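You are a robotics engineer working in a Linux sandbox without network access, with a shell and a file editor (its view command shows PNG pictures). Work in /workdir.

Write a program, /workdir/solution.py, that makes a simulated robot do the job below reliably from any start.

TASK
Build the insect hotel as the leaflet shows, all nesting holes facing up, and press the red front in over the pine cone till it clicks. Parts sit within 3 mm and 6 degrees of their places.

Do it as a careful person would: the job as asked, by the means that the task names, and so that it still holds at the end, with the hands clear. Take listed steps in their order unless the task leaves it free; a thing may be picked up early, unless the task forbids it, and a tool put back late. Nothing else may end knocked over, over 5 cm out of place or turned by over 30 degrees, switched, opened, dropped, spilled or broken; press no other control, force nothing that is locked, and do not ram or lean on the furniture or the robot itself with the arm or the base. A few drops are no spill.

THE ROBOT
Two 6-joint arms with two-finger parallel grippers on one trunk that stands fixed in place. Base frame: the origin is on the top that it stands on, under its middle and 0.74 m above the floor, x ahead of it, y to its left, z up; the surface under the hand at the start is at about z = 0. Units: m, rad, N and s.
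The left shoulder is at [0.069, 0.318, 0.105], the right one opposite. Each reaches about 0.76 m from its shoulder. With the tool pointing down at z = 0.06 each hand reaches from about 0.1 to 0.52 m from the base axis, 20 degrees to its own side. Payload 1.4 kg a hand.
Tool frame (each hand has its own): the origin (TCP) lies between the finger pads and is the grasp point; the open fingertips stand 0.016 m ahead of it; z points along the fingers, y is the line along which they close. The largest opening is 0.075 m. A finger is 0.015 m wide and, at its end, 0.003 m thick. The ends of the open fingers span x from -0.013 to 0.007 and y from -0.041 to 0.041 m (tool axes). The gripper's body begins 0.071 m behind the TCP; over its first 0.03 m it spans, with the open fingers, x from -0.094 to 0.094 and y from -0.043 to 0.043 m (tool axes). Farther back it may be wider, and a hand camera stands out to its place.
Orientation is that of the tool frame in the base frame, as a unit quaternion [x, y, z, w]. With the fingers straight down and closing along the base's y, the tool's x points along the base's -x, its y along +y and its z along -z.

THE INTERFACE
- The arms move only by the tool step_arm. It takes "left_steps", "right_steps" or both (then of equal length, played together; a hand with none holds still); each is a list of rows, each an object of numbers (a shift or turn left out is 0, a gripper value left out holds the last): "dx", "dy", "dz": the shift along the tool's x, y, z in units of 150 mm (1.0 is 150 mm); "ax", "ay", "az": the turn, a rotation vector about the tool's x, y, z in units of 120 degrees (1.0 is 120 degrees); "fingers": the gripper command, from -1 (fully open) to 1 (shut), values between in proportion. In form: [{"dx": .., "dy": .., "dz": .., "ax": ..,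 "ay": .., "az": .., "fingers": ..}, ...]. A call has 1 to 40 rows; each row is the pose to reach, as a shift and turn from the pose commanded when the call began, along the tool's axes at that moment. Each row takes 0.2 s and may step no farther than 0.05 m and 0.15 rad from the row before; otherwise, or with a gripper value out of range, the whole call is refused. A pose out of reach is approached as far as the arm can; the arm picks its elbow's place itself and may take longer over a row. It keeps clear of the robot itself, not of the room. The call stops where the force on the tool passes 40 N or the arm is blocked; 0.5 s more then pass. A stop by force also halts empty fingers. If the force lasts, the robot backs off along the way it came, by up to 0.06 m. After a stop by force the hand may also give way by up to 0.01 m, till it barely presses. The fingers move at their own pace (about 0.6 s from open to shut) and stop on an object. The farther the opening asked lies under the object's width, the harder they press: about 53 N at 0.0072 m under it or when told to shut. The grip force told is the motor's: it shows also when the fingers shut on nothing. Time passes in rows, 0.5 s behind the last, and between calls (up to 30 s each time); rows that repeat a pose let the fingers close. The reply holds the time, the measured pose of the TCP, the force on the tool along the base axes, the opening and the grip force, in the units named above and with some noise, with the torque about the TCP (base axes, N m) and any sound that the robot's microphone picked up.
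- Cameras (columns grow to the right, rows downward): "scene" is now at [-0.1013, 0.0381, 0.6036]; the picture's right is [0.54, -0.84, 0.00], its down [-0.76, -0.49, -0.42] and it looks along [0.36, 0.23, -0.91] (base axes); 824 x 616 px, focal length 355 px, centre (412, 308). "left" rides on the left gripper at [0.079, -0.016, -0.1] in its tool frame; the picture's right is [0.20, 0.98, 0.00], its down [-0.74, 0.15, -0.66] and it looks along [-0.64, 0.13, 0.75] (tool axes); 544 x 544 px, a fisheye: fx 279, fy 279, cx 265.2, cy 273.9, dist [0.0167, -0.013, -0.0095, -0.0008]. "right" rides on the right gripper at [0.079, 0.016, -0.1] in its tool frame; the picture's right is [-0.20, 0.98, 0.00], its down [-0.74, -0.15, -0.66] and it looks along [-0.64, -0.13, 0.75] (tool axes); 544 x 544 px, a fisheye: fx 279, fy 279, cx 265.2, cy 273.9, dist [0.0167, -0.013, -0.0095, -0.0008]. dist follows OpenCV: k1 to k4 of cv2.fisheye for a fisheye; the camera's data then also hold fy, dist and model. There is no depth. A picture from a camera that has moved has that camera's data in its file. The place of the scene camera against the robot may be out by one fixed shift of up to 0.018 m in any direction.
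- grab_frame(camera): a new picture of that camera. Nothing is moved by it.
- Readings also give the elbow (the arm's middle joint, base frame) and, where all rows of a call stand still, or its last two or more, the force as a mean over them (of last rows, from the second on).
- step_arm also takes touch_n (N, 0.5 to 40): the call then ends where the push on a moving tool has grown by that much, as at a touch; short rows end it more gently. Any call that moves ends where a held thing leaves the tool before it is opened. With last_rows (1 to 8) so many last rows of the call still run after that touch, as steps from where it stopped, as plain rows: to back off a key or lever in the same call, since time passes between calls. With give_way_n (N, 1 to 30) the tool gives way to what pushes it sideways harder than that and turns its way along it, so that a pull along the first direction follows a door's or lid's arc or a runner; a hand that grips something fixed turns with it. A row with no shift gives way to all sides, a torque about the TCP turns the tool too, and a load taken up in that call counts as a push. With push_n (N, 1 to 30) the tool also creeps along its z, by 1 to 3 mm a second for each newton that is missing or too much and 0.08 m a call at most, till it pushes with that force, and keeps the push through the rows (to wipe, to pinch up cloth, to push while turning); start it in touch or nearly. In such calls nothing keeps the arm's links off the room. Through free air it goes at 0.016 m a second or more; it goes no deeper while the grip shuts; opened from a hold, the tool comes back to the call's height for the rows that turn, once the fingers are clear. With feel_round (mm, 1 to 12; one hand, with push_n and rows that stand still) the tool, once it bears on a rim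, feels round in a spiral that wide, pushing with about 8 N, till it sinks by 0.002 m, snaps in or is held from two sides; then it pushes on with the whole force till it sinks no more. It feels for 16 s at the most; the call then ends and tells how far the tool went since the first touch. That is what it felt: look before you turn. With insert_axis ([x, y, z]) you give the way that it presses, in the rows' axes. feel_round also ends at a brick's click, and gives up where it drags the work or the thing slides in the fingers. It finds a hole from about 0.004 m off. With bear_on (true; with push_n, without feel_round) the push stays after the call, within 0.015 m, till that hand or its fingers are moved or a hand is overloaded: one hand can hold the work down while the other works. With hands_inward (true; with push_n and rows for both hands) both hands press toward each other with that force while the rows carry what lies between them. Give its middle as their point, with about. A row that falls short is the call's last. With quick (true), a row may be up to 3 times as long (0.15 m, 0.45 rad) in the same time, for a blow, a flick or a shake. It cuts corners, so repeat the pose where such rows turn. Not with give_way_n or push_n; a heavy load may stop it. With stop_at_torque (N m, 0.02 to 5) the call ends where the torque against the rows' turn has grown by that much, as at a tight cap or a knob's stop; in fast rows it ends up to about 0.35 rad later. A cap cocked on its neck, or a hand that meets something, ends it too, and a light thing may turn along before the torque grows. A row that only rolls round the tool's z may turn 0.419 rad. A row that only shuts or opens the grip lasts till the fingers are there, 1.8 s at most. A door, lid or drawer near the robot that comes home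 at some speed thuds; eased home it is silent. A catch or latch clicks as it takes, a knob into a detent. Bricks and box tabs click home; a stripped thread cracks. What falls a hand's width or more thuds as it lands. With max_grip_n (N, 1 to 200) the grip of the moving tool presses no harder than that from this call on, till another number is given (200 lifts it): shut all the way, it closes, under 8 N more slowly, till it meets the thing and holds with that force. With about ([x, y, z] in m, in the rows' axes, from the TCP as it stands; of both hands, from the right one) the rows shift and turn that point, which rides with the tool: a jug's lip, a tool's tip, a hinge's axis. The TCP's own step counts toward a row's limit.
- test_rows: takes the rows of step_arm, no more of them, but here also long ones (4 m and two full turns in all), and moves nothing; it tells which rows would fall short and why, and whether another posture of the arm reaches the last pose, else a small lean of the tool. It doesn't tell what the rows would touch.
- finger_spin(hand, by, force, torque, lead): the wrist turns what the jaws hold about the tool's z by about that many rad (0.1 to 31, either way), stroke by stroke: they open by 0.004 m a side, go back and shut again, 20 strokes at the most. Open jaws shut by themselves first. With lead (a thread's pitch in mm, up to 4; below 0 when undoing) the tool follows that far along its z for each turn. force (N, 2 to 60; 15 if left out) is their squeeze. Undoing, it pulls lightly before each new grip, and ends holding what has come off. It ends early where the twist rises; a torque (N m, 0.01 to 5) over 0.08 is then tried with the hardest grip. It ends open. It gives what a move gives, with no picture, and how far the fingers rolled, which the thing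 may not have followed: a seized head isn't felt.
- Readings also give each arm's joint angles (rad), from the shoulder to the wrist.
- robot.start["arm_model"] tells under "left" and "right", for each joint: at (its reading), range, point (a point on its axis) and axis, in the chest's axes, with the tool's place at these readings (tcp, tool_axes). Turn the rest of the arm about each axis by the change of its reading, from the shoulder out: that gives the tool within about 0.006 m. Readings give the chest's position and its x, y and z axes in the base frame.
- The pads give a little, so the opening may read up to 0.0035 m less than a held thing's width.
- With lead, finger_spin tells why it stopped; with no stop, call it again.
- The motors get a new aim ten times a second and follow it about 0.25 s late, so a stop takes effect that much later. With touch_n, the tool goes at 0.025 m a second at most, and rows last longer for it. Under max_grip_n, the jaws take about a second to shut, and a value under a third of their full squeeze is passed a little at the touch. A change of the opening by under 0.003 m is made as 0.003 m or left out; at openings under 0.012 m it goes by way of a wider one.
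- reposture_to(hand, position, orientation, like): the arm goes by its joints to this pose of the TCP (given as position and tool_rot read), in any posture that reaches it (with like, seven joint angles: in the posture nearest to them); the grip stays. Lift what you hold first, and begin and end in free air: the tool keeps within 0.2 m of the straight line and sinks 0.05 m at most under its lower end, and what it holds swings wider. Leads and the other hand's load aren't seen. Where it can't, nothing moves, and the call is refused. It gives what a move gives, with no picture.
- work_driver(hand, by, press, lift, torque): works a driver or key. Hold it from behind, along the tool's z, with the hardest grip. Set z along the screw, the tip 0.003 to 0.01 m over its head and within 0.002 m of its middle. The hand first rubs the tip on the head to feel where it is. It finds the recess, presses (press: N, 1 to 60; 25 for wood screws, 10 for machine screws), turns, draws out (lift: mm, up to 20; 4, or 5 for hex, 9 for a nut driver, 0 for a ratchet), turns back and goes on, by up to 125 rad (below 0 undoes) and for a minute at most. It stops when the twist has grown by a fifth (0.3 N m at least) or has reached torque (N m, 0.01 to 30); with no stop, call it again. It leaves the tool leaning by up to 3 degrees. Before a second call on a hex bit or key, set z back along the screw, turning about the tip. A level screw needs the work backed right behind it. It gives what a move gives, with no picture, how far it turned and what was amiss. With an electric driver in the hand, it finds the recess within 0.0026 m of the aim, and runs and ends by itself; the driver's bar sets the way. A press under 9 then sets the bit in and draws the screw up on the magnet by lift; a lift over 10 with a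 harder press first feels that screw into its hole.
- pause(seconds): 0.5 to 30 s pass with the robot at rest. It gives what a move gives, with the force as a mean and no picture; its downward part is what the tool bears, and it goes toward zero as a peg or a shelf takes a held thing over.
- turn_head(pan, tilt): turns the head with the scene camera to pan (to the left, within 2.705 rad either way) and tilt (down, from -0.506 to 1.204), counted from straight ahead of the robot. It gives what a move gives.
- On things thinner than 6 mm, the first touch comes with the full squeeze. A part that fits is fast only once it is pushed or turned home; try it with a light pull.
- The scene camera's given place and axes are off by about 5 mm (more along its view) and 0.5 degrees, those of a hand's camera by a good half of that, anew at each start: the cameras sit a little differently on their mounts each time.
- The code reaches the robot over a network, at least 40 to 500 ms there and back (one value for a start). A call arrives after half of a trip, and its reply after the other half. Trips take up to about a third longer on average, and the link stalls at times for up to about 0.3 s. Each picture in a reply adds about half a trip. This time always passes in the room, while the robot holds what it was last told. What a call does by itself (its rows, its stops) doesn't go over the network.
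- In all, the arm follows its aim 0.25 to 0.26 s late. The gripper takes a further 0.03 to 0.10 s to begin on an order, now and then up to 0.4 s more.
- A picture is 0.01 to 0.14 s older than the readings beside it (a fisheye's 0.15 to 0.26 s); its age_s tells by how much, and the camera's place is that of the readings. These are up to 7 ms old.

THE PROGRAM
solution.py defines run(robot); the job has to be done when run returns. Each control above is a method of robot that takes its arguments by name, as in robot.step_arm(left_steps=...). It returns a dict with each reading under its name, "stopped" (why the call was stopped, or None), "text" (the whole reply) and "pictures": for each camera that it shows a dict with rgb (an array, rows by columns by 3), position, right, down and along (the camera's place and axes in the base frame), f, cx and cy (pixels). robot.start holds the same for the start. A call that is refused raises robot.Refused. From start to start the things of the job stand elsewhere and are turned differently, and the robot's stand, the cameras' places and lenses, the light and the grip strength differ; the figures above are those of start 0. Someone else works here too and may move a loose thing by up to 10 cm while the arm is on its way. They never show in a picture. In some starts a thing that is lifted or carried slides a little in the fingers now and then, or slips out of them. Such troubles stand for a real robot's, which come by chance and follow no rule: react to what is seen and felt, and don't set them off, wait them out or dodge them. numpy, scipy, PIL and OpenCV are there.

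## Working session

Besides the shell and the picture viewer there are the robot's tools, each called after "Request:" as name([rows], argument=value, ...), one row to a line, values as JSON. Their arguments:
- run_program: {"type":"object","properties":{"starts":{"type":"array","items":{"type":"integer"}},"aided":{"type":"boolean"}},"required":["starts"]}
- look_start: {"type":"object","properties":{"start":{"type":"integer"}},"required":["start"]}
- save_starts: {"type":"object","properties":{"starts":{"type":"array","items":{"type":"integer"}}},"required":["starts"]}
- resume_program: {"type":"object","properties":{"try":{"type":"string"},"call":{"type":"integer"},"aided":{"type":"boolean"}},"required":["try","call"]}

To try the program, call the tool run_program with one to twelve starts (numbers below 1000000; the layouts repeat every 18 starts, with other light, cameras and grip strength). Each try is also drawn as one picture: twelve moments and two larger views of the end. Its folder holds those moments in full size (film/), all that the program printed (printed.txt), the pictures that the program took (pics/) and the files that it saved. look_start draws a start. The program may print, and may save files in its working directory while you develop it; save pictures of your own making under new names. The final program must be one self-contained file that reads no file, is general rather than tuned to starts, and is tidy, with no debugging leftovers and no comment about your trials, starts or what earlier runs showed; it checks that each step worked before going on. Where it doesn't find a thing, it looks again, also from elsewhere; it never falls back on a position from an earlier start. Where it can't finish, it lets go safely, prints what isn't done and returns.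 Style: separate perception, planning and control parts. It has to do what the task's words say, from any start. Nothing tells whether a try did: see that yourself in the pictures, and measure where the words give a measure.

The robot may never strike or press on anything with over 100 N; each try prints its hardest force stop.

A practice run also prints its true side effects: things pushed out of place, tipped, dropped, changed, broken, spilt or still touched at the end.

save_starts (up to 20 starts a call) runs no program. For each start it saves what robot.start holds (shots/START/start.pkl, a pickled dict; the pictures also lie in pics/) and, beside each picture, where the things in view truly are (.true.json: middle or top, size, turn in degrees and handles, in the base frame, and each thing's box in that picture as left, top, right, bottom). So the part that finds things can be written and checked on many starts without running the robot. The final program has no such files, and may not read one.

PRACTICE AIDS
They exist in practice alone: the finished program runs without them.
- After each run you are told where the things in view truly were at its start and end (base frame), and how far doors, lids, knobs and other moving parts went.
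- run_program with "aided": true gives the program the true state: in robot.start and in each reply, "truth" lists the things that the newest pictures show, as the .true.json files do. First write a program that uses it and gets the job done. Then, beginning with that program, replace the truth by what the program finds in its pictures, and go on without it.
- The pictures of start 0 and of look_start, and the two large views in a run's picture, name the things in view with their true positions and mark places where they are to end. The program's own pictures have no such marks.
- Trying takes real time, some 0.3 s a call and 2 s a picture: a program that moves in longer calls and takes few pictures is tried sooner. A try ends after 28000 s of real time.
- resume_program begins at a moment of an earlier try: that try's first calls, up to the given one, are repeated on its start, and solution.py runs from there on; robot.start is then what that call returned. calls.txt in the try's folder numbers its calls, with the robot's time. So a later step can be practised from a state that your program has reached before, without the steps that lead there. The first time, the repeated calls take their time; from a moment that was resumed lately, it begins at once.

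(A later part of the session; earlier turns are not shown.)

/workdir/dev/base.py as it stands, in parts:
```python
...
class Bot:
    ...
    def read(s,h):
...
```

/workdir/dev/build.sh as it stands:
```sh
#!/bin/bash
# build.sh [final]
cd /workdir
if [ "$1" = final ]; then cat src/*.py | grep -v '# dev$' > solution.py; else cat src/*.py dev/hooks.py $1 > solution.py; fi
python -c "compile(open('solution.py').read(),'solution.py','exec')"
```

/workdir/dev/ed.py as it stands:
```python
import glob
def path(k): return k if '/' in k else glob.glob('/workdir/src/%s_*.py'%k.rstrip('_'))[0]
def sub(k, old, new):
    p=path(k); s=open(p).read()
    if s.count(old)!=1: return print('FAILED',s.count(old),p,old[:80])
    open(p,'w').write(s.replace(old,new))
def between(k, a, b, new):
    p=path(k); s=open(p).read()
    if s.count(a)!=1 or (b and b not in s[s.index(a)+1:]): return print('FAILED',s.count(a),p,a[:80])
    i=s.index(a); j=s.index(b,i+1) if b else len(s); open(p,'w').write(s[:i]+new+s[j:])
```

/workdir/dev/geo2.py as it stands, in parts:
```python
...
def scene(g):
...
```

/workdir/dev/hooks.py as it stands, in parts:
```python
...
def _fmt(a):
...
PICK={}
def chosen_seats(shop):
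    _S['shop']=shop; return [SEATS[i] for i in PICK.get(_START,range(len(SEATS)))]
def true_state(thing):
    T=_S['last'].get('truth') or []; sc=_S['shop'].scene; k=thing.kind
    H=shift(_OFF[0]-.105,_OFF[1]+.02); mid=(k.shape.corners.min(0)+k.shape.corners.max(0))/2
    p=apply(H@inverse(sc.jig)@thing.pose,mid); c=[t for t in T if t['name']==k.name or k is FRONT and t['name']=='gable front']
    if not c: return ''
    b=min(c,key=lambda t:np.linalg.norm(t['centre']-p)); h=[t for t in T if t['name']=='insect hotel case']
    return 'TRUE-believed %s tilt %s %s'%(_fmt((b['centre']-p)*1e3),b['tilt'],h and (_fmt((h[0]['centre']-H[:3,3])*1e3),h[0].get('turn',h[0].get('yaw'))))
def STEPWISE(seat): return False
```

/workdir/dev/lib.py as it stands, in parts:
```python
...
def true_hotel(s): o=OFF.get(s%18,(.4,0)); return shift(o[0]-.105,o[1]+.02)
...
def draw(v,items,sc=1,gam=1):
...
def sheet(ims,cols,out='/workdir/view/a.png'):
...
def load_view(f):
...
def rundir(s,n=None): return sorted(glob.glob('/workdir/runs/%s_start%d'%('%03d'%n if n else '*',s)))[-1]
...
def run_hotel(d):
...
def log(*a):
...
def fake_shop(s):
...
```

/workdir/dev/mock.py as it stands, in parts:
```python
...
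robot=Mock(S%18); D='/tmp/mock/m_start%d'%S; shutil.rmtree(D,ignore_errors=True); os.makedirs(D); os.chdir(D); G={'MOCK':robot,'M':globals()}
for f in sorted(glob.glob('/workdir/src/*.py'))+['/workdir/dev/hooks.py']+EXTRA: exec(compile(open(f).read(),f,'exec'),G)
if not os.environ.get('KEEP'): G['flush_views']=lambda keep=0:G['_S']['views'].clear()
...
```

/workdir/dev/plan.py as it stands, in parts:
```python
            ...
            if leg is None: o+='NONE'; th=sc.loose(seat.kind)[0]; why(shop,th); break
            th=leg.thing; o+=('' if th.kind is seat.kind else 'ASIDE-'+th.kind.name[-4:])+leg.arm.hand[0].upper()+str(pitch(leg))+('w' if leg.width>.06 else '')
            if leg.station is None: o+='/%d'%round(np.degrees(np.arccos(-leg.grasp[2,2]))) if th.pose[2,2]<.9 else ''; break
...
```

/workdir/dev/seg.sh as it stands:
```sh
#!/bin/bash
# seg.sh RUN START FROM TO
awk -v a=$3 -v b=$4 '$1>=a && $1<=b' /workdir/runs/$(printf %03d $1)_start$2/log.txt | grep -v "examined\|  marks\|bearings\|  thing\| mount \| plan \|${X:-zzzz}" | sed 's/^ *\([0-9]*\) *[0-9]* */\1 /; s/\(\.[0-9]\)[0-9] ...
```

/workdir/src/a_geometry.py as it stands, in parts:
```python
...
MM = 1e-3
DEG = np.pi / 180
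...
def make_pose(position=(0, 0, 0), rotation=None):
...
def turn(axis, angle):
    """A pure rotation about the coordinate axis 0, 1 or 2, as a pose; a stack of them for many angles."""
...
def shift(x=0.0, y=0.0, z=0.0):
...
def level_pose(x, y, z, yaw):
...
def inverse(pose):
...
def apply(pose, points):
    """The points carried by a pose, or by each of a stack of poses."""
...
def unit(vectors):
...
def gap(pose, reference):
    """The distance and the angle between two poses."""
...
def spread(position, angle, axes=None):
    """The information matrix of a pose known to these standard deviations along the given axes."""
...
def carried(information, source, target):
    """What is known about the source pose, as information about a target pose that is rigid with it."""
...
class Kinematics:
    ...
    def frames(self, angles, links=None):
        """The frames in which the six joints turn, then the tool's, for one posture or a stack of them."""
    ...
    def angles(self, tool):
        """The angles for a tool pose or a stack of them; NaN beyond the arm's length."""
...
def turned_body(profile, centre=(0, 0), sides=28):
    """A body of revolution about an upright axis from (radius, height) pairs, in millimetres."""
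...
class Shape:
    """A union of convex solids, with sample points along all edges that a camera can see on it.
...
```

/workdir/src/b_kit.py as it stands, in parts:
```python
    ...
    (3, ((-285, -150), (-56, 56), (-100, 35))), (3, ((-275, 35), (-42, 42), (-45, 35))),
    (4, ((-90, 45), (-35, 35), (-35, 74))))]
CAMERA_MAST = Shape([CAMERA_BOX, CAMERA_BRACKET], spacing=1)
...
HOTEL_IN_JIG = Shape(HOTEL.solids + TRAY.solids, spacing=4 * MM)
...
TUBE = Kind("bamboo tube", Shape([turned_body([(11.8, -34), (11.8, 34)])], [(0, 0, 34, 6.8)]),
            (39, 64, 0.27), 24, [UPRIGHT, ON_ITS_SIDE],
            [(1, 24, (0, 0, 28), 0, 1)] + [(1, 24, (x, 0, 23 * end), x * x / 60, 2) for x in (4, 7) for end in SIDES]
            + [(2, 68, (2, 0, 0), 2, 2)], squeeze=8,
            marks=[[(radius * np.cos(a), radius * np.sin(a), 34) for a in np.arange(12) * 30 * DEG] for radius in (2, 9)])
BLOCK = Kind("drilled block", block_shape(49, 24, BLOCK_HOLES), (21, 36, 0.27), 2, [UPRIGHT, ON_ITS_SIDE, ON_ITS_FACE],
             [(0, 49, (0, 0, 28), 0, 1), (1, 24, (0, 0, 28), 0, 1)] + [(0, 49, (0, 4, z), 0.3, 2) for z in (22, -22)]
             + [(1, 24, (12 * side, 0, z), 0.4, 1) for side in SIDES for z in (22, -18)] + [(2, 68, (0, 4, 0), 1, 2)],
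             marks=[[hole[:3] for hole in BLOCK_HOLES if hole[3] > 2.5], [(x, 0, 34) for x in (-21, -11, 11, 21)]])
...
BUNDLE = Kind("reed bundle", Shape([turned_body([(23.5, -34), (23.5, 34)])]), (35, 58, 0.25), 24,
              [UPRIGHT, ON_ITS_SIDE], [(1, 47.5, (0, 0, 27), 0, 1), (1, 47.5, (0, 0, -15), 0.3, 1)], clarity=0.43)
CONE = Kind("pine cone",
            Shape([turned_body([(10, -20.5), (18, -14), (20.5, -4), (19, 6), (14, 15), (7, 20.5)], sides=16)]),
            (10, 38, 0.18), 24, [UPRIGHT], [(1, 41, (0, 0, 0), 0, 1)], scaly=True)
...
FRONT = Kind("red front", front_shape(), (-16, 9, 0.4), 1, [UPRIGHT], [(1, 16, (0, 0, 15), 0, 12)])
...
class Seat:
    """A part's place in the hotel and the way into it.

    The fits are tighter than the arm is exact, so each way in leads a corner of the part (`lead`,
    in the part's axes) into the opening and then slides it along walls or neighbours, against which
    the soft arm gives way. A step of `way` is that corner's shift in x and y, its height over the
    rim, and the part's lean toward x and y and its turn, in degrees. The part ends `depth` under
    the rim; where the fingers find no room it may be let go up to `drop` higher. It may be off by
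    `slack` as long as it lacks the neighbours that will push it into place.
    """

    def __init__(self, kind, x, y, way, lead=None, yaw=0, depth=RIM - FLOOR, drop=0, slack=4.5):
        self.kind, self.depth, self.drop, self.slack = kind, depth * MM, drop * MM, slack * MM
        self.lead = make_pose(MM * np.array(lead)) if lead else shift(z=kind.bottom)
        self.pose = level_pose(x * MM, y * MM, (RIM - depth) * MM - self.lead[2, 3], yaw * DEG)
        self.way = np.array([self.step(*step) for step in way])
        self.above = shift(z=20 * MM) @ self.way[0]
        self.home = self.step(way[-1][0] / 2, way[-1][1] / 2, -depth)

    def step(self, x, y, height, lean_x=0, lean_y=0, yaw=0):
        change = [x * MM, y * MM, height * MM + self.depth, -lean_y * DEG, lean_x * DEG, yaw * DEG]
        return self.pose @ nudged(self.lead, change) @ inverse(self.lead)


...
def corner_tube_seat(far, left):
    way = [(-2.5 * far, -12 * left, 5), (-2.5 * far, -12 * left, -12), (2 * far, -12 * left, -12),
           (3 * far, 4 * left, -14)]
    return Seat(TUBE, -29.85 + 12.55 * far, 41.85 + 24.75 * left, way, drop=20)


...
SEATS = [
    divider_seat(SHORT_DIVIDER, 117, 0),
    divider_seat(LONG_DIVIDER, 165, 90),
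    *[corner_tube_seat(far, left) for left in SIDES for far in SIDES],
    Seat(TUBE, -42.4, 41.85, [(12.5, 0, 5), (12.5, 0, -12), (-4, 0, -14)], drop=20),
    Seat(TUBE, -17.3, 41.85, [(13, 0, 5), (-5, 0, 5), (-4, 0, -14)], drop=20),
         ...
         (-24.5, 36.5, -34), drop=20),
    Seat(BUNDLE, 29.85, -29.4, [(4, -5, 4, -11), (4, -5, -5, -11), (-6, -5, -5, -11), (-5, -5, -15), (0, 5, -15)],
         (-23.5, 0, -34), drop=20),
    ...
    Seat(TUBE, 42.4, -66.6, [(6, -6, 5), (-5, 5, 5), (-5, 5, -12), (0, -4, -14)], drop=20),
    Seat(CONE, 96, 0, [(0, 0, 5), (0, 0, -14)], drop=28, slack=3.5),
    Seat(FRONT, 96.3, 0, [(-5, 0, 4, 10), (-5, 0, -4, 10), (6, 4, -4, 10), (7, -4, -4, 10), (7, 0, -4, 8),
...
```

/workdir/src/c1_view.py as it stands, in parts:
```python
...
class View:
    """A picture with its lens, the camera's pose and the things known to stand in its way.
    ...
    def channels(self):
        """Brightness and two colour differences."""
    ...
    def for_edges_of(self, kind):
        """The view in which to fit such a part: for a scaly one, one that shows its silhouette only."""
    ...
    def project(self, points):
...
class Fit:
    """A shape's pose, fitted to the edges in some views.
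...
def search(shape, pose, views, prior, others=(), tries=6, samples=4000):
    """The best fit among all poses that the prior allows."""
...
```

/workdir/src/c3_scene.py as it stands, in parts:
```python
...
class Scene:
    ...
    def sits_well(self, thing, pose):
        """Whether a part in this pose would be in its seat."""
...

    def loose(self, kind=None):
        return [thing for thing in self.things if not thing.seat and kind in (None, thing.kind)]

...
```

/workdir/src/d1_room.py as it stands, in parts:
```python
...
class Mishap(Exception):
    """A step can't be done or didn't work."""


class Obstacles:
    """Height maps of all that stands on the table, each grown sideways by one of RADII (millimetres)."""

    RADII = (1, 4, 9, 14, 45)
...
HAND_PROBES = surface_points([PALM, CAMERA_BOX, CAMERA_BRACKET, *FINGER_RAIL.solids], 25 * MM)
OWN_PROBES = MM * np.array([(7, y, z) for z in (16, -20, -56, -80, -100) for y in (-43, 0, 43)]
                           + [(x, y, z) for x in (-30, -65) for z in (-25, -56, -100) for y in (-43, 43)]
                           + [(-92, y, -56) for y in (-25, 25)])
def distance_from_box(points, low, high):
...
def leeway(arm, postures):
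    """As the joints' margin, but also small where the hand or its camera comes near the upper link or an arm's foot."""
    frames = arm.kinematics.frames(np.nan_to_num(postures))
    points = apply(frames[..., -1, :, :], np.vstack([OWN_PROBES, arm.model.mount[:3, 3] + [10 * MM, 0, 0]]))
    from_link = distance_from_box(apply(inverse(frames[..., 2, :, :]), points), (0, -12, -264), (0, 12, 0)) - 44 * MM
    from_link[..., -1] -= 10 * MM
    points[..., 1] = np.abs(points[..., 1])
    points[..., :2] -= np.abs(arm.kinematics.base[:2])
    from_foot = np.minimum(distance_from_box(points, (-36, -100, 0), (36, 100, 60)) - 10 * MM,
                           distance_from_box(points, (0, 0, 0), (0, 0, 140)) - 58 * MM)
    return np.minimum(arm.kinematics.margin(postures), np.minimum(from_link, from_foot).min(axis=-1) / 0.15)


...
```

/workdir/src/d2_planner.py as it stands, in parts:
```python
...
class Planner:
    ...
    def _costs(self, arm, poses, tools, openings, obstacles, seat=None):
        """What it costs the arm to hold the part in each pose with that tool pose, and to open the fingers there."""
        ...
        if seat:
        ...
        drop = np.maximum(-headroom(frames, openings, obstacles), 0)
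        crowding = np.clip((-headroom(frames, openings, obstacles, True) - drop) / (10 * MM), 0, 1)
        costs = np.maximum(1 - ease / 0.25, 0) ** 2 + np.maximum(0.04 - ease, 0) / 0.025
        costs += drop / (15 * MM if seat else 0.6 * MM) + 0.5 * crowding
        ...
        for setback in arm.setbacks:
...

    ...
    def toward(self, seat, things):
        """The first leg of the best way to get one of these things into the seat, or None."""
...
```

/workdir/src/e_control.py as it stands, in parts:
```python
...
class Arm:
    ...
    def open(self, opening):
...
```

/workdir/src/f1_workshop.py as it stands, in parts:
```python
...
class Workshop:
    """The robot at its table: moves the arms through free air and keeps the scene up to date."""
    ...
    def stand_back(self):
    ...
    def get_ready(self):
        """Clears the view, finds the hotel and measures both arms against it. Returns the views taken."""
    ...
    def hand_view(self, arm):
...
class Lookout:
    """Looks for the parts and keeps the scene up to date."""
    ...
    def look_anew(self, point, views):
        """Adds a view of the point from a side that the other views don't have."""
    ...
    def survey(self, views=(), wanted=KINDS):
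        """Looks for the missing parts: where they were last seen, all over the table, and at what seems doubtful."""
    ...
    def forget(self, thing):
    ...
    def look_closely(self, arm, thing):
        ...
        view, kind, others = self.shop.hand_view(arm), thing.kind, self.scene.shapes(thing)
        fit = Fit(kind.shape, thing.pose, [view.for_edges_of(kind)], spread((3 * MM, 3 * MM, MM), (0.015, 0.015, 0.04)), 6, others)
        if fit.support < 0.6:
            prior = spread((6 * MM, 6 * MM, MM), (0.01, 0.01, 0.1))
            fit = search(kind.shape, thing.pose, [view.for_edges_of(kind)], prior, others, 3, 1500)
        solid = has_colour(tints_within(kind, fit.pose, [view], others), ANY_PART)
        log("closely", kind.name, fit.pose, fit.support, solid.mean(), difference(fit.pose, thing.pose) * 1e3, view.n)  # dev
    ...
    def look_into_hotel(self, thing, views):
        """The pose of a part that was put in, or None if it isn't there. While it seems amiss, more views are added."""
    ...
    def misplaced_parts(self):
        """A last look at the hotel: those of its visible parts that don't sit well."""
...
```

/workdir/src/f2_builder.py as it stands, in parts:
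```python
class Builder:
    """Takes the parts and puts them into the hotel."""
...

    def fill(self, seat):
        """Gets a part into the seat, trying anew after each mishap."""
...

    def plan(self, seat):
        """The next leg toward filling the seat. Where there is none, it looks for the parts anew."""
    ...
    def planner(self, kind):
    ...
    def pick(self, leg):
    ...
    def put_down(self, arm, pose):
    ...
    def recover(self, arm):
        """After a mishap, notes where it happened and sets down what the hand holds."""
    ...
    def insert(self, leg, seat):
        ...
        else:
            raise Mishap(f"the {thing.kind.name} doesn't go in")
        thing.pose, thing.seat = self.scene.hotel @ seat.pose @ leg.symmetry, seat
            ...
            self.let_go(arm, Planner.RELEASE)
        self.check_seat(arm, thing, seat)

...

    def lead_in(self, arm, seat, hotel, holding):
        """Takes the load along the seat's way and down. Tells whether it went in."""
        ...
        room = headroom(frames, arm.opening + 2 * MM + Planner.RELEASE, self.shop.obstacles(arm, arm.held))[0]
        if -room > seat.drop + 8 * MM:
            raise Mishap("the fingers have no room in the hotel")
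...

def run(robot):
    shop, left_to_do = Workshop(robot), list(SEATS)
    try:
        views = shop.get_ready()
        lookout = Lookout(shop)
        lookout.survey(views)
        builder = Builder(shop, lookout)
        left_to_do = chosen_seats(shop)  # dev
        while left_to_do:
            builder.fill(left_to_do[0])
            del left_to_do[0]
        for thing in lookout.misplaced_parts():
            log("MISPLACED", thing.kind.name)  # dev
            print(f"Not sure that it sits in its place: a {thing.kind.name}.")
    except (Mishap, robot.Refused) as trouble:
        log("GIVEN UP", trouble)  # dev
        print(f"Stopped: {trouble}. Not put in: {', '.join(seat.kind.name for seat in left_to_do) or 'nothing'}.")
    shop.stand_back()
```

```bash
cd /workdir; python - <<'EOF'
exec(open('/workdir/dev/ed.py').read())
sub('b','''    `slack` as long as it lacks the neighbours that will push it into place.
''','''    `slack` as long as it lacks the neighbours that will push it into place. `hand` is the tool's
    orientation where only one lets the fingers in.
''')
sub('b','drop=0, slack=4.5):','drop=0, slack=4.5, hand=None):')
sub('b','self.kind, self.depth, self.drop, self.slack = kind, depth * MM, drop * MM, slack * MM','self.kind, self.depth, self.drop, self.slack, self.hand = kind, depth * MM, drop * MM, slack * MM, hand')
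sub('b','drop=28, slack=3.5)','drop=10, slack=3.5, hand=turn(1, 150 * DEG))')
sub('d2','''        crowding = np.clip(''','''        if seat and seat.hand is not None:
            drop = np.where(gap(tools, self.scene.hotel @ seat.hand)[1] < 3 * DEG, 0.0, 1.0)
        crowding = np.clip(''')
sub('f2','''        if -room > seat.drop + 8 * MM:''','''        if -room > seat.drop + 8 * MM and seat.hand is None:''')
EOF
grep -B1 forget runs/021_start42/log.txt | cut -c1-140 | head -12; grep "LEG" runs/021_start42/log.txt | cut -c1-170
cat > dev/cone5.py <<'EOF'
exec(open('/workdir/dev/lib.py').read())
V=[]
for f in sorted(glob.glob('/workdir/runs/0[12][5901]_start*/log.txt')):
    d=os.path.dirname(f); s=int(d.split('start')[1])
    for l in open(f):
        if 'closely pine' in l:
            v=load_view(d+'/views/%03d.pkl'%int(l.split()[-1])); t=[t for t in v.truth or [] if t['name']=='pine cone' and t['tilt']<3]
            if t:
                H=run_hotel(d); F=Fit(HOTEL_IN_JIG,H,[v],carried(spread(1.5*MM,.004),v.pose,H),6); v.pose=H@inverse(F.pose)@v.pose
                p=apply(H@inverse(true_hotel(s)),t[0]['centre']); p[2]=.0325 if p[2]>.027 else .0205
                V.append((v.for_edges_of(CONE),make_pose(p),v))
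View.channels=functools.lru_cache(64)(View.channels.__wrapped__)
def ev(prof,show=False):
    S=Shape([turned_body(prof,sides=16)]); E=[]; ims=[]
    for v,p,o in V:
        F=Fit(S,p,[v],spread((3*MM,3*MM,.3*MM),(.005,.005,.04)),6); f=unit((p[:3,3]-v.eye)*[1,1,0]); e=(F.pose-p)[:3,3]*1e3
        E.append((e@f,e[0]*f[1]-e[1]*f[0],e[2],F.support))
        if show:
            c=v.project(p[None,:3,3])[0].astype(int)*2; ims.append(draw(o,[(S,p)],2,.7)[max(c[1]-100,0):c[1]+100,max(c[0]-100,0):c[0]+100])
    if show: sheet(ims[-16:],8)
    return np.array(E)
P=np.array([(10,-20.5),(18,-14),(20.5,-4),(19,6),(14,15),(7,20.5)]); E=ev(P,1); print(len(V),E.mean(0),E.std(0)); best=E[:,3].mean()-.05*abs(E[:,0].mean())
for step in (1.5,.75):
  for i in range(6):
    for sg in (1,-1):
        while 1:
            Q=P.copy(); Q[i,0]+=sg*step; E=ev(Q); s=E[:,3].mean()-.05*abs(E[:,0].mean())
            if s<best+1e-3: break
            P,best=Q,s
E=ev(P); print(P.T,E.mean(0),E.std(0),E[:,0])
EOF
timeout 500 python dev/cone5.py
```

```text
  98  315 closely pine cone <176.7 -7.0 18.6 yaw-119.8 lean-0.2,-0.2> 0.63 1 [-2.2 -2.1 -1.9 2.7 -3.5 4.3] 33
  99  317 forget bamboo tube <399.9 138.8 46.7 yaw9.5 lean0.0,-0.6>
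--
 111  348 closely pine cone <176.8 -5.9 18.2 yaw-119.9 lean0.1,-0.9> 0.64 1 [0.0 1.1 -0.4 13.5 4.4 -2.1] 39
 112  350 forget bamboo tube <410.6 87.0 46.0 yaw5.1 lean-0.1,-0.2>
--
 123  382 closely pine cone <177.4 -5.7 17.7 yaw-120.1 lean0.1,-1.5> 0.612 1 [0.6 0.3 -0.5 9.6 1.4 -3.7] 45
 124  383 forget bamboo tube <410.8 87.1 45.8 yaw21.3 lean-0.5,-0.6>
--
 135  415 closely pine cone <177.2 -5.8 17.8 yaw-120.3 lean0.6,-2.0> 0.65 1 [-0.2 -0.1 0.1 8.9 9.1 -3.9] 51
 136  416 forget bamboo tube <410.3 86.6 45.9 yaw8.3 lean-0.2,-0.2>
--
  79  269 LEG pine cone left <468.1 35.8 31.5 yaw-0.1 lean0.0,-0.0> grasp <464.4 35.9 38.7 yaw179.8 lean20.0,-0.0 DOWN> to <178.9 -4.9 20.5 yaw0.0 lean0.0,0.0>
  94  303 LEG pine cone right <178.9 -4.9 20.5 yaw-120.0 lean0.0,0.0> grasp <176.3 -7.5 27.7 yaw-135.0 lean14.0,14.0 DOWN> to None
 109  345 LEG pine cone right <176.7 -7.0 18.6 yaw-119.8 lean-0.2,-0.2> grasp <174.9 -10.2 25.8 yaw-119.7 lean10.0,17.4 DOWN> to None
 121  377 LEG pine cone right <176.8 -5.9 18.2 yaw-119.9 lean0.1,-0.9> grasp <174.9 -9.2 25.4 yaw-120.1 lean9.8,18.2 DOWN> to None
 133  410 LEG pine cone right <177.4 -5.7 17.7 yaw-120.1 lean0.1,-1.5> grasp <175.5 -9.0 24.8 yaw-120.4 lean9.7,18.7 DOWN> to None
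 146  444 LEG pine cone right <177.2 -5.8 17.8 yaw-120.3 lean0.6,-2.0> grasp <175.4 -9.2 24.9 yaw-120.9 lean9.3,19.1 DOWN> to None
 159  478 LEG pine cone right <177.0 -5.6 17.9 yaw-120.5 lean1.0,-2.3> grasp <175.3 -9.0 25.0 yaw-121.2 lean9.0,19.4 DOWN> to None
 172  513 LEG pine cone right <177.0 -5.7 18.1 yaw-120.1 lean1.4,-2.5> grasp <175.3 -9.2 25.2 yaw-121.0 lean8.6,19.6 DOWN> to None
 185  547 LEG pine cone right <177.2 -5.6 17.9 yaw-119.9 lean1.6,-2.3> grasp <174.8 -8.5 25.1 yaw-135.9 lean12.4,16.2 DOWN> to None
72 [-1.23 -0.56  0.09  0.6 ] [0.81 0.61 0.11 0.07]
[[ 10.    19.5   21.25  18.25  13.25   7.75]
 [-20.5  -14.    -4.     6.    15.    20.5 ]] [ 0.26 -0.59 -0.02  0.67] [0.81 0.64 0.19 0.08] [ 0.39  0.17  0.42  0.7  -0.34 -0.78 -1.58 -1.25 -0.58  0.66  0.45  0.97 -0.08  0.15  0.45  0.17  0.84 -0.34  1.42 -0.28 -0.38  0.35  0.38 -0.21  0.06  0.38  0.5  -0.13 -0.36  0.04  0.47 -0.02 -0.05
  0.31 -0.14  0.07  0.2   0.27  0.19  0.46  0.33 -0.22  0.23  0.78  0.36  1.09  0.57  0.05 -0.37  0.9   1.06 -0.88 -1.5   0.05  0.27  0.19 -1.44  0.77  0.66 -0.17 -1.   -0.61 -0.71  1.59  2.06  2.07
  1.66  1.75  1.74  1.99  1.91 -0.07]
```

View /workdir/view/a.png

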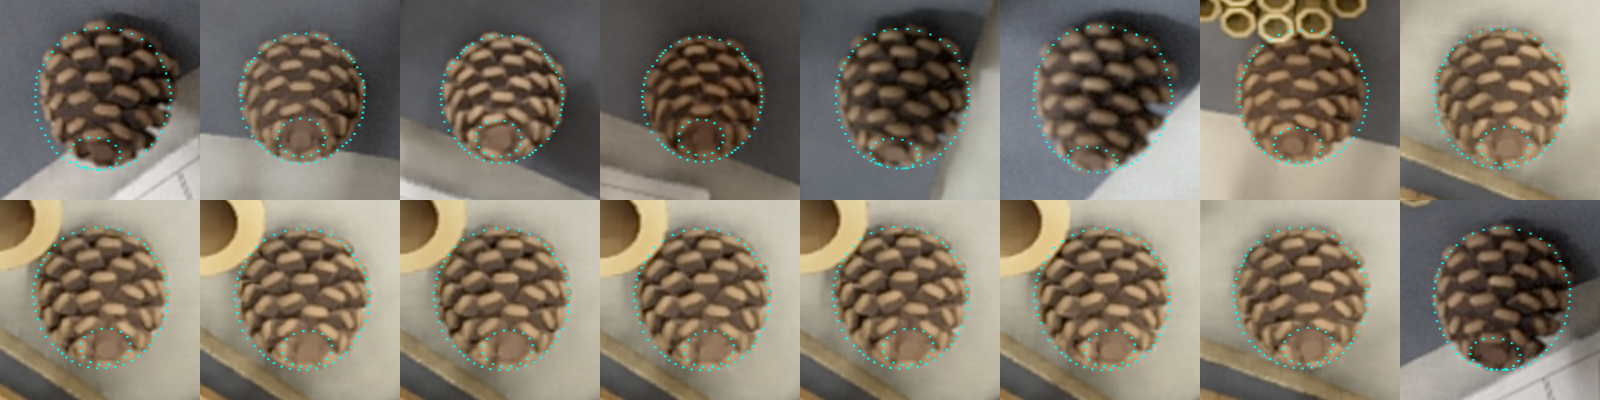

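```bash
cd /workdir && python - <<'EOF'
exec(open('/workdir/dev/ed.py').read())
sub('b','[(10, -20.5), (18, -14), (20.5, -4), (19, 6), (14, 15), (7, 20.5)]','[(10, -20.5), (19.3, -14), (21, -4), (18.3, 6), (13.3, 15), (7.7, 20.5)]')
sub('f1','''        fit = Fit(kind.shape, thing.pose, [view.for_edges_of(kind)], spread((3 * MM, 3 * MM, MM), (0.015, 0.015, 0.04)), 6, others)
        if fit.support < 0.6:
            prior = spread((6 * MM, 6 * MM, MM), (0.01, 0.01, 0.1))
            fit = search(kind.shape, thing.pose, [view.for_edges_of(kind)], prior, others, 3, 1500)
''','''        edged, lean = [view.for_edges_of(kind)], 0.003 if kind.scaly else 0.015
        fit = Fit(kind.shape, thing.pose, edged, spread((3 * MM, 3 * MM, lean / 15), (lean, lean, 0.04)), 6, others)
        if fit.support < 0.6:
            fit = search(kind.shape, thing.pose, edged, spread((6 * MM, 6 * MM, lean / 15), (lean, lean, 0.1)), others, 3, 1500)
''')
EOF
cat > /tmp/v.py <<'EOF'
exec(open('/workdir/dev/lib.py').read())
v=load_view(rundir(42,21)+'/views/040.pkl'); im=draw(v,[(TUBE.shape,make_pose((.4106,.087,.046)))])
for i,(sh,p,g) in enumerate(v.blockers):
    for so in sh.solids: cv2.polylines(im,[cv2.convexHull(v.project(apply(p,so.corners)).clip(-9000,9000).astype(np.int32))],True,(0,0,255),1)
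c=v.project(np.array([[.4106,.087,.046]]))[0].astype(int); ims=[cv2.resize(im[max(c[1]-110,0):c[1]+110,c[0]-110:c[0]+110],None,fx=2,fy=2)]
for s,call in ((46,345),(47,147),(47,172)):
    d=rundir(s,20); n=[int(l.split()[-1]) for l in open(d+'/log.txt') if ' in hand ' in l and int(l.split()[0])<=call][-1]
    ims.append(draw(load_view(d+'/views/%03d.pkl'%n),[])[:440,50:490])
sheet(ims,4)
EOF
python /tmp/v.py; for a in "46 336 349" "47 146 154" "47 168 176" "45 257 260"; do W=210 dev/seg.sh 20 $a | grep -v "closely\|holes"; echo; done
```

```text
338 at grasp [0.5 -0.0 2.7] T [1.1 2.2 1.1] tilt 0
339 shut 47.1 47.5 [0.4 0.5 0.7 4.4 1.5 4.3]
341 in hand 0.585 106 [-0.5 -0.2 0.5 2.5 13.5 -0.9] 100
341 T [-0.2 1.9 1.9] tilt 0
344 in hand 0.5 100 [-0.0 0.0 -0.2 -1.6 4.2 -0.8] 101
344 T [-1.5 0.6 1.3] tilt 12
344 hotel 0.8 290 [-0.0 -0.2 0.5 1.2 0.2 -6.8] 101
345 start [-0.7 1.3 0.8] room -1.11
346 reached [-3.7 -5.5 49.9] [0.1 5.0 37.0] [-55.1 -4.9 -9.5] [-1.3, -0.6, 2.8]

146 in hand 0.659 75 [-0.0 0.1 0.0 4.1 -1.3 0.4] 49
146 T [0.2 0.3 -5.0] tilt 2
146 hotel 0.807 504 [0.6 -0.5 -0.1 -1.1 -4.0 -5.0] 49
147 start [1.0 -1.5 14.4] room 3.71
154 in hand 0.864 53 [-20.5 -0.0 -1.7 -2.8 -757.7 -4.4] 50
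154 T [0.7 -0.3 3.7] tilt 50
154 hotel 0.802 525 [1.4 0.5 -0.4 0.3 -3.4 -2.3] 50
154 MISHAP a pose is out of reach

168 in hand 0.698 63 [0.4 0.2 0.8 3.4 -5.5 1.5] 54
168 T [-0.4 1.6 -0.1] tilt 0
171 in hand 0.924 62 [-0.1 0.0 0.2 -0.4 1.0 -0.0] 55
171 T [-0.5 0.7 0.9] tilt 0
171 hotel 0.897 573 [-0.1 -1.6 -0.5 -1.3 -4.9 -6.0] 55
172 start [8.7 -0.8 12.3] room -1.28

259 ! left 23 stopped: stopped in row 22 (left hand): the arm was blocked (arm near the robot's body); the commanded pose is now the measured one
259 MISHAP the left arm was stopped on its way
259 LEG drilled block left <145.1 195.1 11.5 yaw71.8 lean-71.8,18.2 LYING> grasp <145.8 197.3 23.2 yaw71.7 lean-2.7,-9.2 DOWN> to <84.3 478.3 12.0 yaw120.0 lean60.0,30.0 LYING>
```

View /workdir/view/a.png

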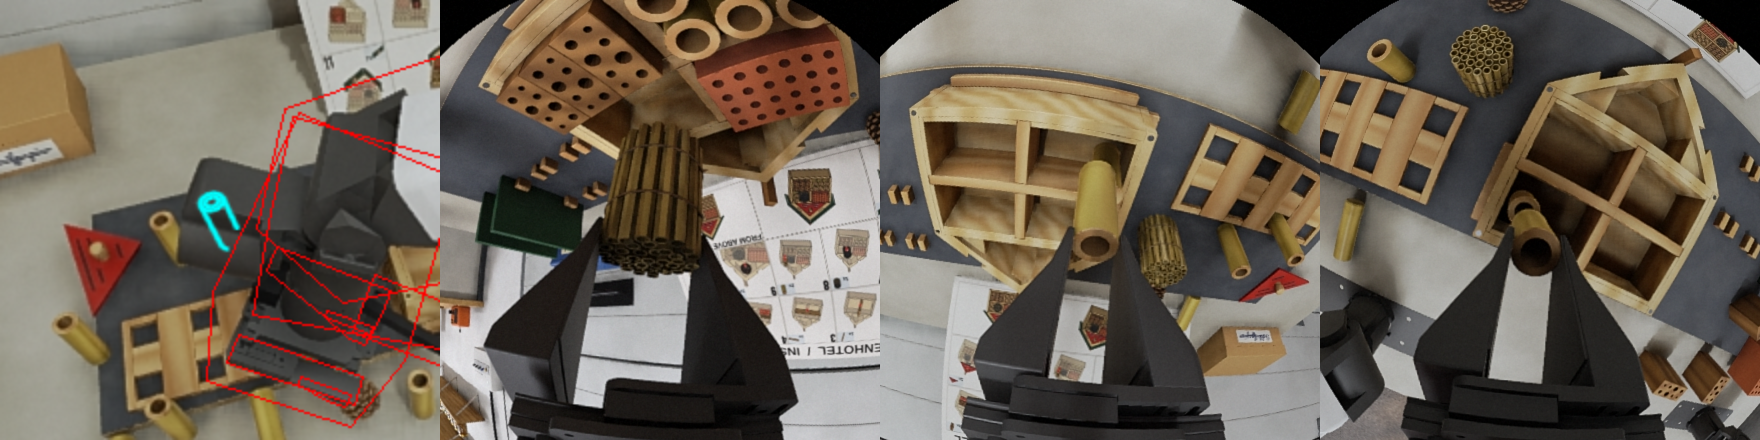

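```bash
cd /workdir && python - <<'EOF'
exec(open('/workdir/dev/ed.py').read())
sub('b','((-90, 45), (-35, 35), (-35, 74))','((-45, 105), (-38, 38), (-38, 74))')
EOF
grep "LEG\|SEATED\|  start\|MISHAP\|forget" runs/020_start47/log.txt | awk '$1>100 && $1<262' | sed 's/^ *\([0-9]*\) *[0-9]* */\1 /; s/TRUE-believed/T/' | cut -c1-150; cat > /tmp/v.py <<'EOF'
exec(open('/workdir/dev/lib.py').read())
for n in (49,55):
    v=load_view(rundir(47,20)+'/views/%03d.pkl'%n); print(v.angles,[(_fmt((t['centre']-true_hotel(47)[:3,3])*1e3),t['tilt']) for t in v.truth if t['name']=='bamboo tube' and np.linalg.norm(t['centre']-true_hotel(47)[:3,3])<.2])
EOF
python /tmp/v.py
```

```text
115 start [0.20 -0.12 -0.83] room -1.3
120 SEATED bamboo tube 0.739 [0.3 -0.3 -0.1 15.3 -2.6 -0.1] T [-1.51 -1.21 -0.00] tilt 0 [] 39
120 LEG bamboo tube left <343.9 360.1 46.0 yaw-6.0 lean-0.0,-0.4> grasp <344.1 362.2 81.8 yaw84.0 lean-1.0,-9.6 DOWN> to None
122 forget reed bundle <387.4 298.6 45.6 yaw15.0 lean-0.1,0.4>
123 MISHAP a part isn't where it was
135 LEG bamboo tube left <309.0 257.1 46.0 yaw2.4 lean-0.1,0.2> grasp <308.2 259.5 81.7 yaw107.4 lean3.1,-9.8 DOWN> to None
147 start [1.0 -1.5 14.4] room 3.71
154 MISHAP a pose is out of reach
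160 LEG bamboo tube left <306.4 417.9 46.2 yaw11.5 lean-0.6,-0.5> grasp <305.9 415.8 82.1 yaw86.7 lean1.7,20.5 DOWN> to None
172 start [8.7 -0.8 12.3] room -1.28
180 start [10.2 -2.3 12.4] room -1.13
188 start [9.7 -1.7 12.0] room -1.13
192 MISHAP the bamboo tube doesn't go in
200 LEG bamboo tube left <173.7 561.6 11.0 yaw137.0 lean-49.1,40.9 LYING> grasp <151.2 581.1 19.0 yaw-40.9 lean14.8,-12.8 DOWN> to None
214 start [0.11 -1.82 0.32] room -3.63
219 SEATED bamboo tube 0.568 [-1.3 -1.6 0.3 -12.9 24.5 0.1] T [-0.88 -1.75 -0.00] tilt 0 [] 64
222 SEATED bamboo tube 0.548 [-0.9 -1.5 0.4 -5.0 5.0 -0.9] T [-0.51 -2.03 -0.00] tilt 0 [] 65
225 SEATED bamboo tube 0.651 [-0.8 -1.5 0.2 -8.6 5.1 1.0] T [-1.35 -1.63 -0.00] tilt 0 [] 66
225 LEG bamboo tube left <321.1 618.5 34.0 yaw15.0 lean0.0,0.0> grasp <318.8 617.9 69.7 yaw-165.0 lean9.7,2.6 DOWN> to None
238 start [-0.24 -0.62 -0.47] room -1.25
243 SEATED bamboo tube 0.824 [0.3 0.2 0.5 6.5 7.8 -0.6] T [0.12 -1.32 -0.00] tilt 0 [] 71
243 LEG bamboo tube left <187.3 3.2 34.0 yaw-75.0 lean0.0,0.0> grasp <186.6 5.5 69.7 yaw105.0 lean2.6,-9.7 DOWN> to None
258 start [0.52 -1.45 0.09] room 1.89
[-0.59 -0.17  0.2  -0.23 -0.14 -0.61] [('[-18.0 65.0 54.0]', 0), ('[-38.0 55.0 126.0]', 2)]
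[-1.03 -0.39  0.5  -0.25 -0.37  1.82] [('[-31.0 62.0 54.0]', 0), ('[-38.0 56.0 132.0]', 0)]
```

```bash
cd /workdir && python - <<'EOF'
exec(open('/workdir/dev/ed.py').read())
sub('b','''    way = [(-2.5 * far, -12 * left, 5), (-2.5 * far, -12 * left, -12), (2 * far, -12 * left, -12),''','''    way = [(-3 * far, -19 * left, 5), (-3 * far, -19 * left, -12), (2 * far, -14 * left, -12),''')
sub('b','[(4, -5, 4, -11), (4, -5, -5, -11), (-6, -5, -5, -11), (-5, -5, -15), (0, 5, -15)]','[(6, -5, 4, -15), (6, -5, -8, -15), (-4, -5, -8, -15), (-5, -5, -16), (0, 5, -16)]')
between('f2','    def fill(self, seat):','    def plan(self, seat):','''    def build(self):
        """Fills the seats in their order, trying anew after each mishap."""
        legs = collections.Counter()
        while self.scene.empty_seats():
            seat = self.scene.empty_seats()[0]
            legs[seat] += 1
            if legs[seat] > 18:
                raise Mishap(f"every try with the {seat.kind.name} went wrong")
            leg = self.plan(seat)
            try:
                self.pick(leg)
                if leg.station is None:
                    self.insert(leg, seat)
                else:
                    self.put_down(leg.arm, leg.station @ leg.symmetry)
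            except Mishap as mishap:
                log("MISHAP", mishap)  # dev
                self.recover(leg.arm)
                if isinstance(mishap, Jam):
                    self.check_neighbours(seat)

''')
sub('f2','''raise Mishap(f"the {thing.kind.name} doesn't go in")''','''raise Jam(f"the {thing.kind.name} doesn't go in")''')
sub('d1','''    """A step can't be done or didn't work."""
''','''    """A step can't be done or didn't work."""


class Jam(Mishap):
    """A part doesn't go into its seat."""
''')
between('f2','        self.check_seat(arm, thing, seat)','    def lead_in(','''        self.check_seat(thing, [self.shop.hand_view(arm)])

    def check_seat(self, thing, views):
        """Looks whether the part sits in its seat. If it sits badly and can be taken again, it counts as loose."""
        pose = self.lookout.look_into_hotel(thing, views)
        if pose is None:
            self.lookout.forget(thing)
            raise Mishap(f"the {thing.kind.name} isn't in its place")
        if not self.scene.sits_well(thing, pose) and thing.kind is not FRONT and thing.troubles < 5:
            thing.pose = pose
            if self.planner(thing.kind).toward(thing.seat, [thing]):
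                thing.seat = None
                raise Mishap(f"the {thing.kind.name} sits badly")

    def check_neighbours(self, seat):
        """Looks whether a part beside this seat has shifted into the way."""
        neighbours, views = [thing for thing in self.scene.things if thing.seat and thing.kind in (TUBE, BLOCK, BUNDLE)
                             and gap(thing.seat.pose, seat.pose)[0] < 42 * MM], []
        if neighbours:
            self.lookout.look_anew(neighbours[0].position, views)
        for thing in neighbours if views else ():
            with contextlib.suppress(Mishap):
                self.check_seat(thing, views)

''')
sub('c3','''    def loose(self, kind=None):''','''    def empty_seats(self):
        return [seat for seat in SEATS if not any(thing.seat is seat for thing in self.things)]

    def loose(self, kind=None):''')
s=open('/workdir/src/f2_builder.py').read()
s=s[:s.index('def run(robot):')]+'''def run(robot):
    shop = Workshop(robot)
    try:
        views = shop.get_ready()
        lookout = Lookout(shop)
        chosen_seats(shop)  # dev
        lookout.survey(views)
        Builder(shop, lookout).build()
        for thing in lookout.misplaced_parts():
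            log("MISPLACED", thing.kind.name)  # dev
            print(f"Not sure that it sits in its place: a {thing.kind.name}.")
    except (Mishap, robot.Refused) as trouble:
        log("GIVEN UP", trouble)  # dev
        seats = shop.scene.empty_seats() if shop.scene else SEATS
        print(f"Stopped: {trouble}. Not put in: {', '.join(seat.kind.name for seat in seats) or 'nothing'}.")
    shop.stand_back()
'''
open('/workdir/src/f2_builder.py','w').write(s)
h=open('/workdir/dev/hooks.py').read()
h=h.replace("return [SEATS[i] for i in PICK.get(_START,range(len(SEATS)))]","e=shop.scene.empty_seats; shop.scene.empty_seats=lambda:[s for s in e() if SEATS.index(s) in PICK.get(_START,range(99))]")
open('/workdir/dev/hooks.py','w').write(h)
EOF
head -22 src/a_geometry.py; cat dev/ed.py; grep "LEG\|  ! \|ends" runs/020_start45/log.txt | awk '$1>240 && $1<300' | cut -c1-190
```

```text
"""Builds the insect hotel of the leaflet with two arms.

The parts of this file: geometry and kinematics, the kit's shapes, perception,
planning, control and the job itself. Poses are 4 x 4 matrices in the base
frame, lengths are metres unless a comment says millimetres.
"""
import contextlib
import copy
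import functools
import itertools

import cv2
import numpy as np
from scipy import ndimage
from scipy.spatial import ConvexHull
from scipy.spatial.transform import Rotation

# =============================================================================
# Geometry and kinematics
# =============================================================================

MM = 1e-3
import glob
def path(k): return k if '/' in k else glob.glob('/workdir/src/%s_*.py'%k.rstrip('_'))[0]
def sub(k, old, new):
    p=path(k); s=open(p).read()
    if s.count(old)!=1: return print('FAILED',s.count(old),p,old[:80])
    open(p,'w').write(s.replace(old,new))
def between(k, a, b, new):
    p=path(k); s=open(p).read()
    if s.count(a)!=1 or (b and b not in s[s.index(a)+1:]): return print('FAILED',s.count(a),p,a[:80])
    i=s.index(a); j=s.index(b,i+1) if b else len(s); open(p,'w').write(s[:i]+new+s[j:])
 254 1086 ends drilled block <144.9 194.8 12.4 yaw71.6 lean71.6,-18.4 LYING> [-0.82 0.00]
 256 1091 ends drilled block <145.1 195.1 11.5 yaw71.8 lean-71.8,18.2 LYING> [-1.59 0.00]
 256 1098 LEG drilled block left <145.1 195.1 11.5 yaw71.8 lean-71.8,18.2 LYING> grasp <144.7 194.1 23.5 yaw-108.2 lean0.4,0.2 DOWN> to <414.4 507.4 12.0 yaw-150.0 lean-30.0,60.0 LYING>
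 259 1112   ! left 23 stopped: stopped in row 22 (left hand): the arm was blocked (arm near the robot's body); the commanded pose is now the measured one
 259 1117 LEG drilled block left <145.1 195.1 11.5 yaw71.8 lean-71.8,18.2 LYING> grasp <145.8 197.3 23.2 yaw71.7 lean-2.7,-9.2 DOWN> to <84.3 478.3 12.0 yaw120.0 lean60.0,30.0 LYING>
 275 1163 LEG drilled block left <84.3 478.3 12.0 yaw-60.0 lean60.0,30.0 LYING> grasp <111.3 493.9 19.4 yaw-150.0 lean-25.7,-14.5 DOWN> to None
 297 1244 LEG nesting brick right <200.9 -379.4 45.0 yaw71.0 lean-0.3,0.2> grasp <199.7 -379.0 80.0 yaw161.0 lean0.3,-0.2 DOWN> to <142.9 -1.8 34.0 yaw90.0 lean0.0,0.0>
```

```bash
cd /workdir && sed -i 's/^import contextlib$/import collections\nimport contextlib/' src/a_geometry.py; cat > /tmp/v.py <<'EOF'
exec(open('/workdir/dev/lib.py').read())
shop=fake_shop(9); arm=shop.arms[0]
v=[x for x in map(load_view,sorted(glob.glob(rundir(45,20)+'/views/0[78]*.pkl'))) if x.call==256][0]
print(v.angles, leeway(arm,v.angles))
T=level_pose(.1447,.1941,.0235,-108.2*DEG)@turn(0,np.pi)
for dz in (0,.03,.05,.1,.16):
    q=arm.model.angles(shift(z=dz)@T); F=arm.kinematics.frames(q)
    P=apply(F[-1],np.vstack([OWN_PROBES, arm.model.mount[:3, 3] + [10 * MM, 0, 0]])); 
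    B=apply(inverse(F[2]),apply(F[-1],HAND_PROBES)); d=distance_from_box(B,(0,-12,-264),(0,12,0))
    C=apply(inverse(F[1]),apply(F[-1],HAND_PROBES)); e=distance_from_box(C,(-20,0,-100),(0,0,0))
    print(dz,q,leeway(arm,q),d.min()*1e3,HAND_PROBES[d.argmin()]*1e3,B[d.argmin()]*1e3,'|',e.min()*1e3,HAND_PROBES[e.argmin()]*1e3,C[e.argmin()]*1e3)
q=arm.model.angles(shift(z=.05)@T); Q=np.linspace(v.angles,q,12); print(leeway(arm,Q))
F=arm.kinematics.frames(Q); print(distance_from_box(apply(inverse(F[:,2])@F[:,-1],HAND_PROBES),(0,-12,-264),(0,12,0)).min(1)*1e3)
EOF
python /tmp/v.py; grep -n "^25[6-9]\|^ *25[6-9]" runs/020_start45/calls.txt | cut -c1-250
```

```text
[ 1.06  0.24  0.29 -1.61 -0.5  -1.27] 0.6845835700786533
0 [-0.58 -0.59  1.07 -0.48  0.   -1.83] -0.030234284300971 22.047528852564554 [-86.25  70.   -85.5 ] [  17.83   22.85 -271.1 ] | 26.39836068306686 [-58.75  70.   -85.5 ] [25.81 -3.72  4.1 ]
0.03 [-0.58 -0.62  0.96 -0.34  0.   -1.83] -0.030234284300971276 23.59461863443993 [-86.25  70.   -60.75] [  20.69   22.85 -267.31] | 31.003211381370708 [-86.25  70.   -60.75] [18.75 22.85  9.35]
0.05 [-0.58 -0.63  0.89 -0.26  0.   -1.83] -0.03023428430097109 34.174250281083836 [-86.25  70.   -60.75] [  32.4    22.85 -251.24] | 41.65572128721285 [-86.25  70.   -60.75] [18.75 22.85 29.35]
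0.1 [-0.58 -0.61  0.68 -0.07  0.   -1.83] 0.03555411609773307 59.235368460939505 [-100.   70.  -54.] [  54.09   36.14 -213.24] | 82.45069250679329 [-38.13  70.   -54.  ] [ 31.11 -23.66  72.6 ]
0.16 [-0.58 -0.55  0.41  0.14  0.   -1.83] -0.1735880741613668 85.35188573657167 [-100.   70.  -54.] [  81.87   36.14 -158.59] | 138.23934568294868 [-38.13  70.   -54.  ] [ 31.11 -23.66 132.6 ]
[ 0.68  0.71  0.69  0.64  0.59  0.53  0.48  0.43  0.38  0.33  0.28 -0.03]
[352.32 340.7  322.97 299.1  270.16 238.52 205.25 171.51 138.14 101.37  65.4   34.17]
256:256 679.1 s grab_frame
257:257 695.0 s step_arm
258:258 697.2 s step_arm
259:259 702.1 s step_arm
```

```bash
cd /workdir && python - <<'EOF'
exec(open('/workdir/dev/ed.py').read())
sub('d1','''    from_link[..., -1] -= 10 * MM
''','''    from_link[..., -1] -= 10 * MM
    from_shoulder = distance_from_box(apply(inverse(frames[..., 1, :, :]), points), (-40, -30, -100), (17, 30, 17)) - 28 * MM
''')
sub('d1','np.minimum(from_link, from_foot).min(axis=-1) / 0.15)','np.min([from_link, from_shoulder, from_foot], axis=(0, -1)) / 0.15)')
sub('d2','np.maximum(0.04 - ease, 0) / 0.025','np.maximum(0.04 - ease, 0) / 0.025 + 6 * (ease < 0)')
s=open('/workdir/dev/plan.py').read()
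s=s.replace("+('w' if leg.width>.06 else '')","+('w' if leg.width>.06 else '')+(lambda e:'!%.2f'%e if e<.02 else '')(leeway(leg.arm,leg.arm.model.angles(th.pose@leg.grasp)))")
open('/workdir/dev/plan.py','w').write(s)
EOF
(timeout 570 python dev/plan.py 0 1 2 3 4 5 6 7 8 > /tmp/p1.txt 2>&1 & timeout 570 python dev/plan.py 9 10 11 12 13 14 15 16 17 > /tmp/p2.txt 2>&1; wait); cat /tmp/p1.txt /tmp/p2.txt | sed -E 's/ [a-z]{3}:[LR][0-9]+( |$)/ /g; s/ [a-z]{3}:[LR][0-9]+( |$)/ /g; s/ +/ /g'
```

```text
0 28s tub:L11 tub:L9 bri:L20 tub:L20_L30/60 boa:R10>L20
1 37s tub:L10 tub:L20/70 bri:L30 tub:L0_R30/60 tub:L30_R30/60 boa:R10>L20
2 20s tub:L21 tub:L11 bri:R14 con:L30 boa:R0>L20 boa:R10>R20
3 20s tub:L19 tub:L11 bri:R30 con:L30 boa:R0>L20 boa:R10>R20
4 33s tub:L10 tub:L11 bri:R2>L0 tub:L10_L30/60 boa:R10>L20 boa:R10>R30
5 51s tub:L21 tub:L20/70 blo:R10_R40>R10 bri:R40w_R40/50 tub:R33/60 tub:L20_L30/60 boa:R0>L20 boa:R10>R20
6 39s tub:R10 tub:L31 bri:R11 tub:R0_R30/60 tub:L0_R20/70 fro:L0>R10 boa:R10>R20
7 36s tub:L10 tub:L10 bri:L8 tub:L10_L30/60 tub:L30_R30/60 boa:R10>L20
8 30s tub:L10 tub:L11 bri:L30 tub:L10w_L30/60 boa:R10>L20 boa:R10>R30
9 38s tub:L19 tub:L11 blo:L0w_L30>R10 bri:R1>L10 con:L30 boa:R1>L20 boa:R10>R20
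10 33s tub:R20 tub:L20 bri:R26 tub:L30/60 tub:L20_L30/60 con:L19>R30 fro:L1>R20 boa:R20>L30 boa:R10>R20
11 54s tub:L11 tub:L30/60 tub:L0_L30/60 bri:R10>L0 tub:L30_R40/50 tub:L20_L30/60 boa:R10>L20 boa:R10>R30
12 44s tub:L11 tub:L9 bri:R30w!-0.06_R40w_R50/40 tub:L25/70 tub:L10_L30/60 boa:R10>L20 boa:R10>R30
13 18s tub:L11 tub:L12 bri:R1>L0 con:L30 boa:R11>L20
14 19s tub:L20 tub:L11 bri:R20 tub:L20/70 boa:R10>L30 boa:R10>R20
15 36s tub:L21 tub:L11 blo:R11>R10 tub:L20_L30/60 boa:R10>L30 boa:R10>R20
16 42s tub:L21 tub:L20 blo:R10_R30>R10 tub:L20/70 tub:L0_L30/60 boa:R0>L20 boa:R10>R20
17 34s tub:L21 tub:L12 bri:R0>L10 tub:L0!-0.01>R20 boa:R0>L20 boa:R10>R20
```

```bash
cd /workdir && timeout 560 python dev/mock.py 12 2>&1 | tail -3 && cp -r src bak/src_run022 && dev/build.sh
```

```text
mock 12 calls 531 cpu 193 bad [(11, 3), (13, 3)] mishaps 1 hits 27
```

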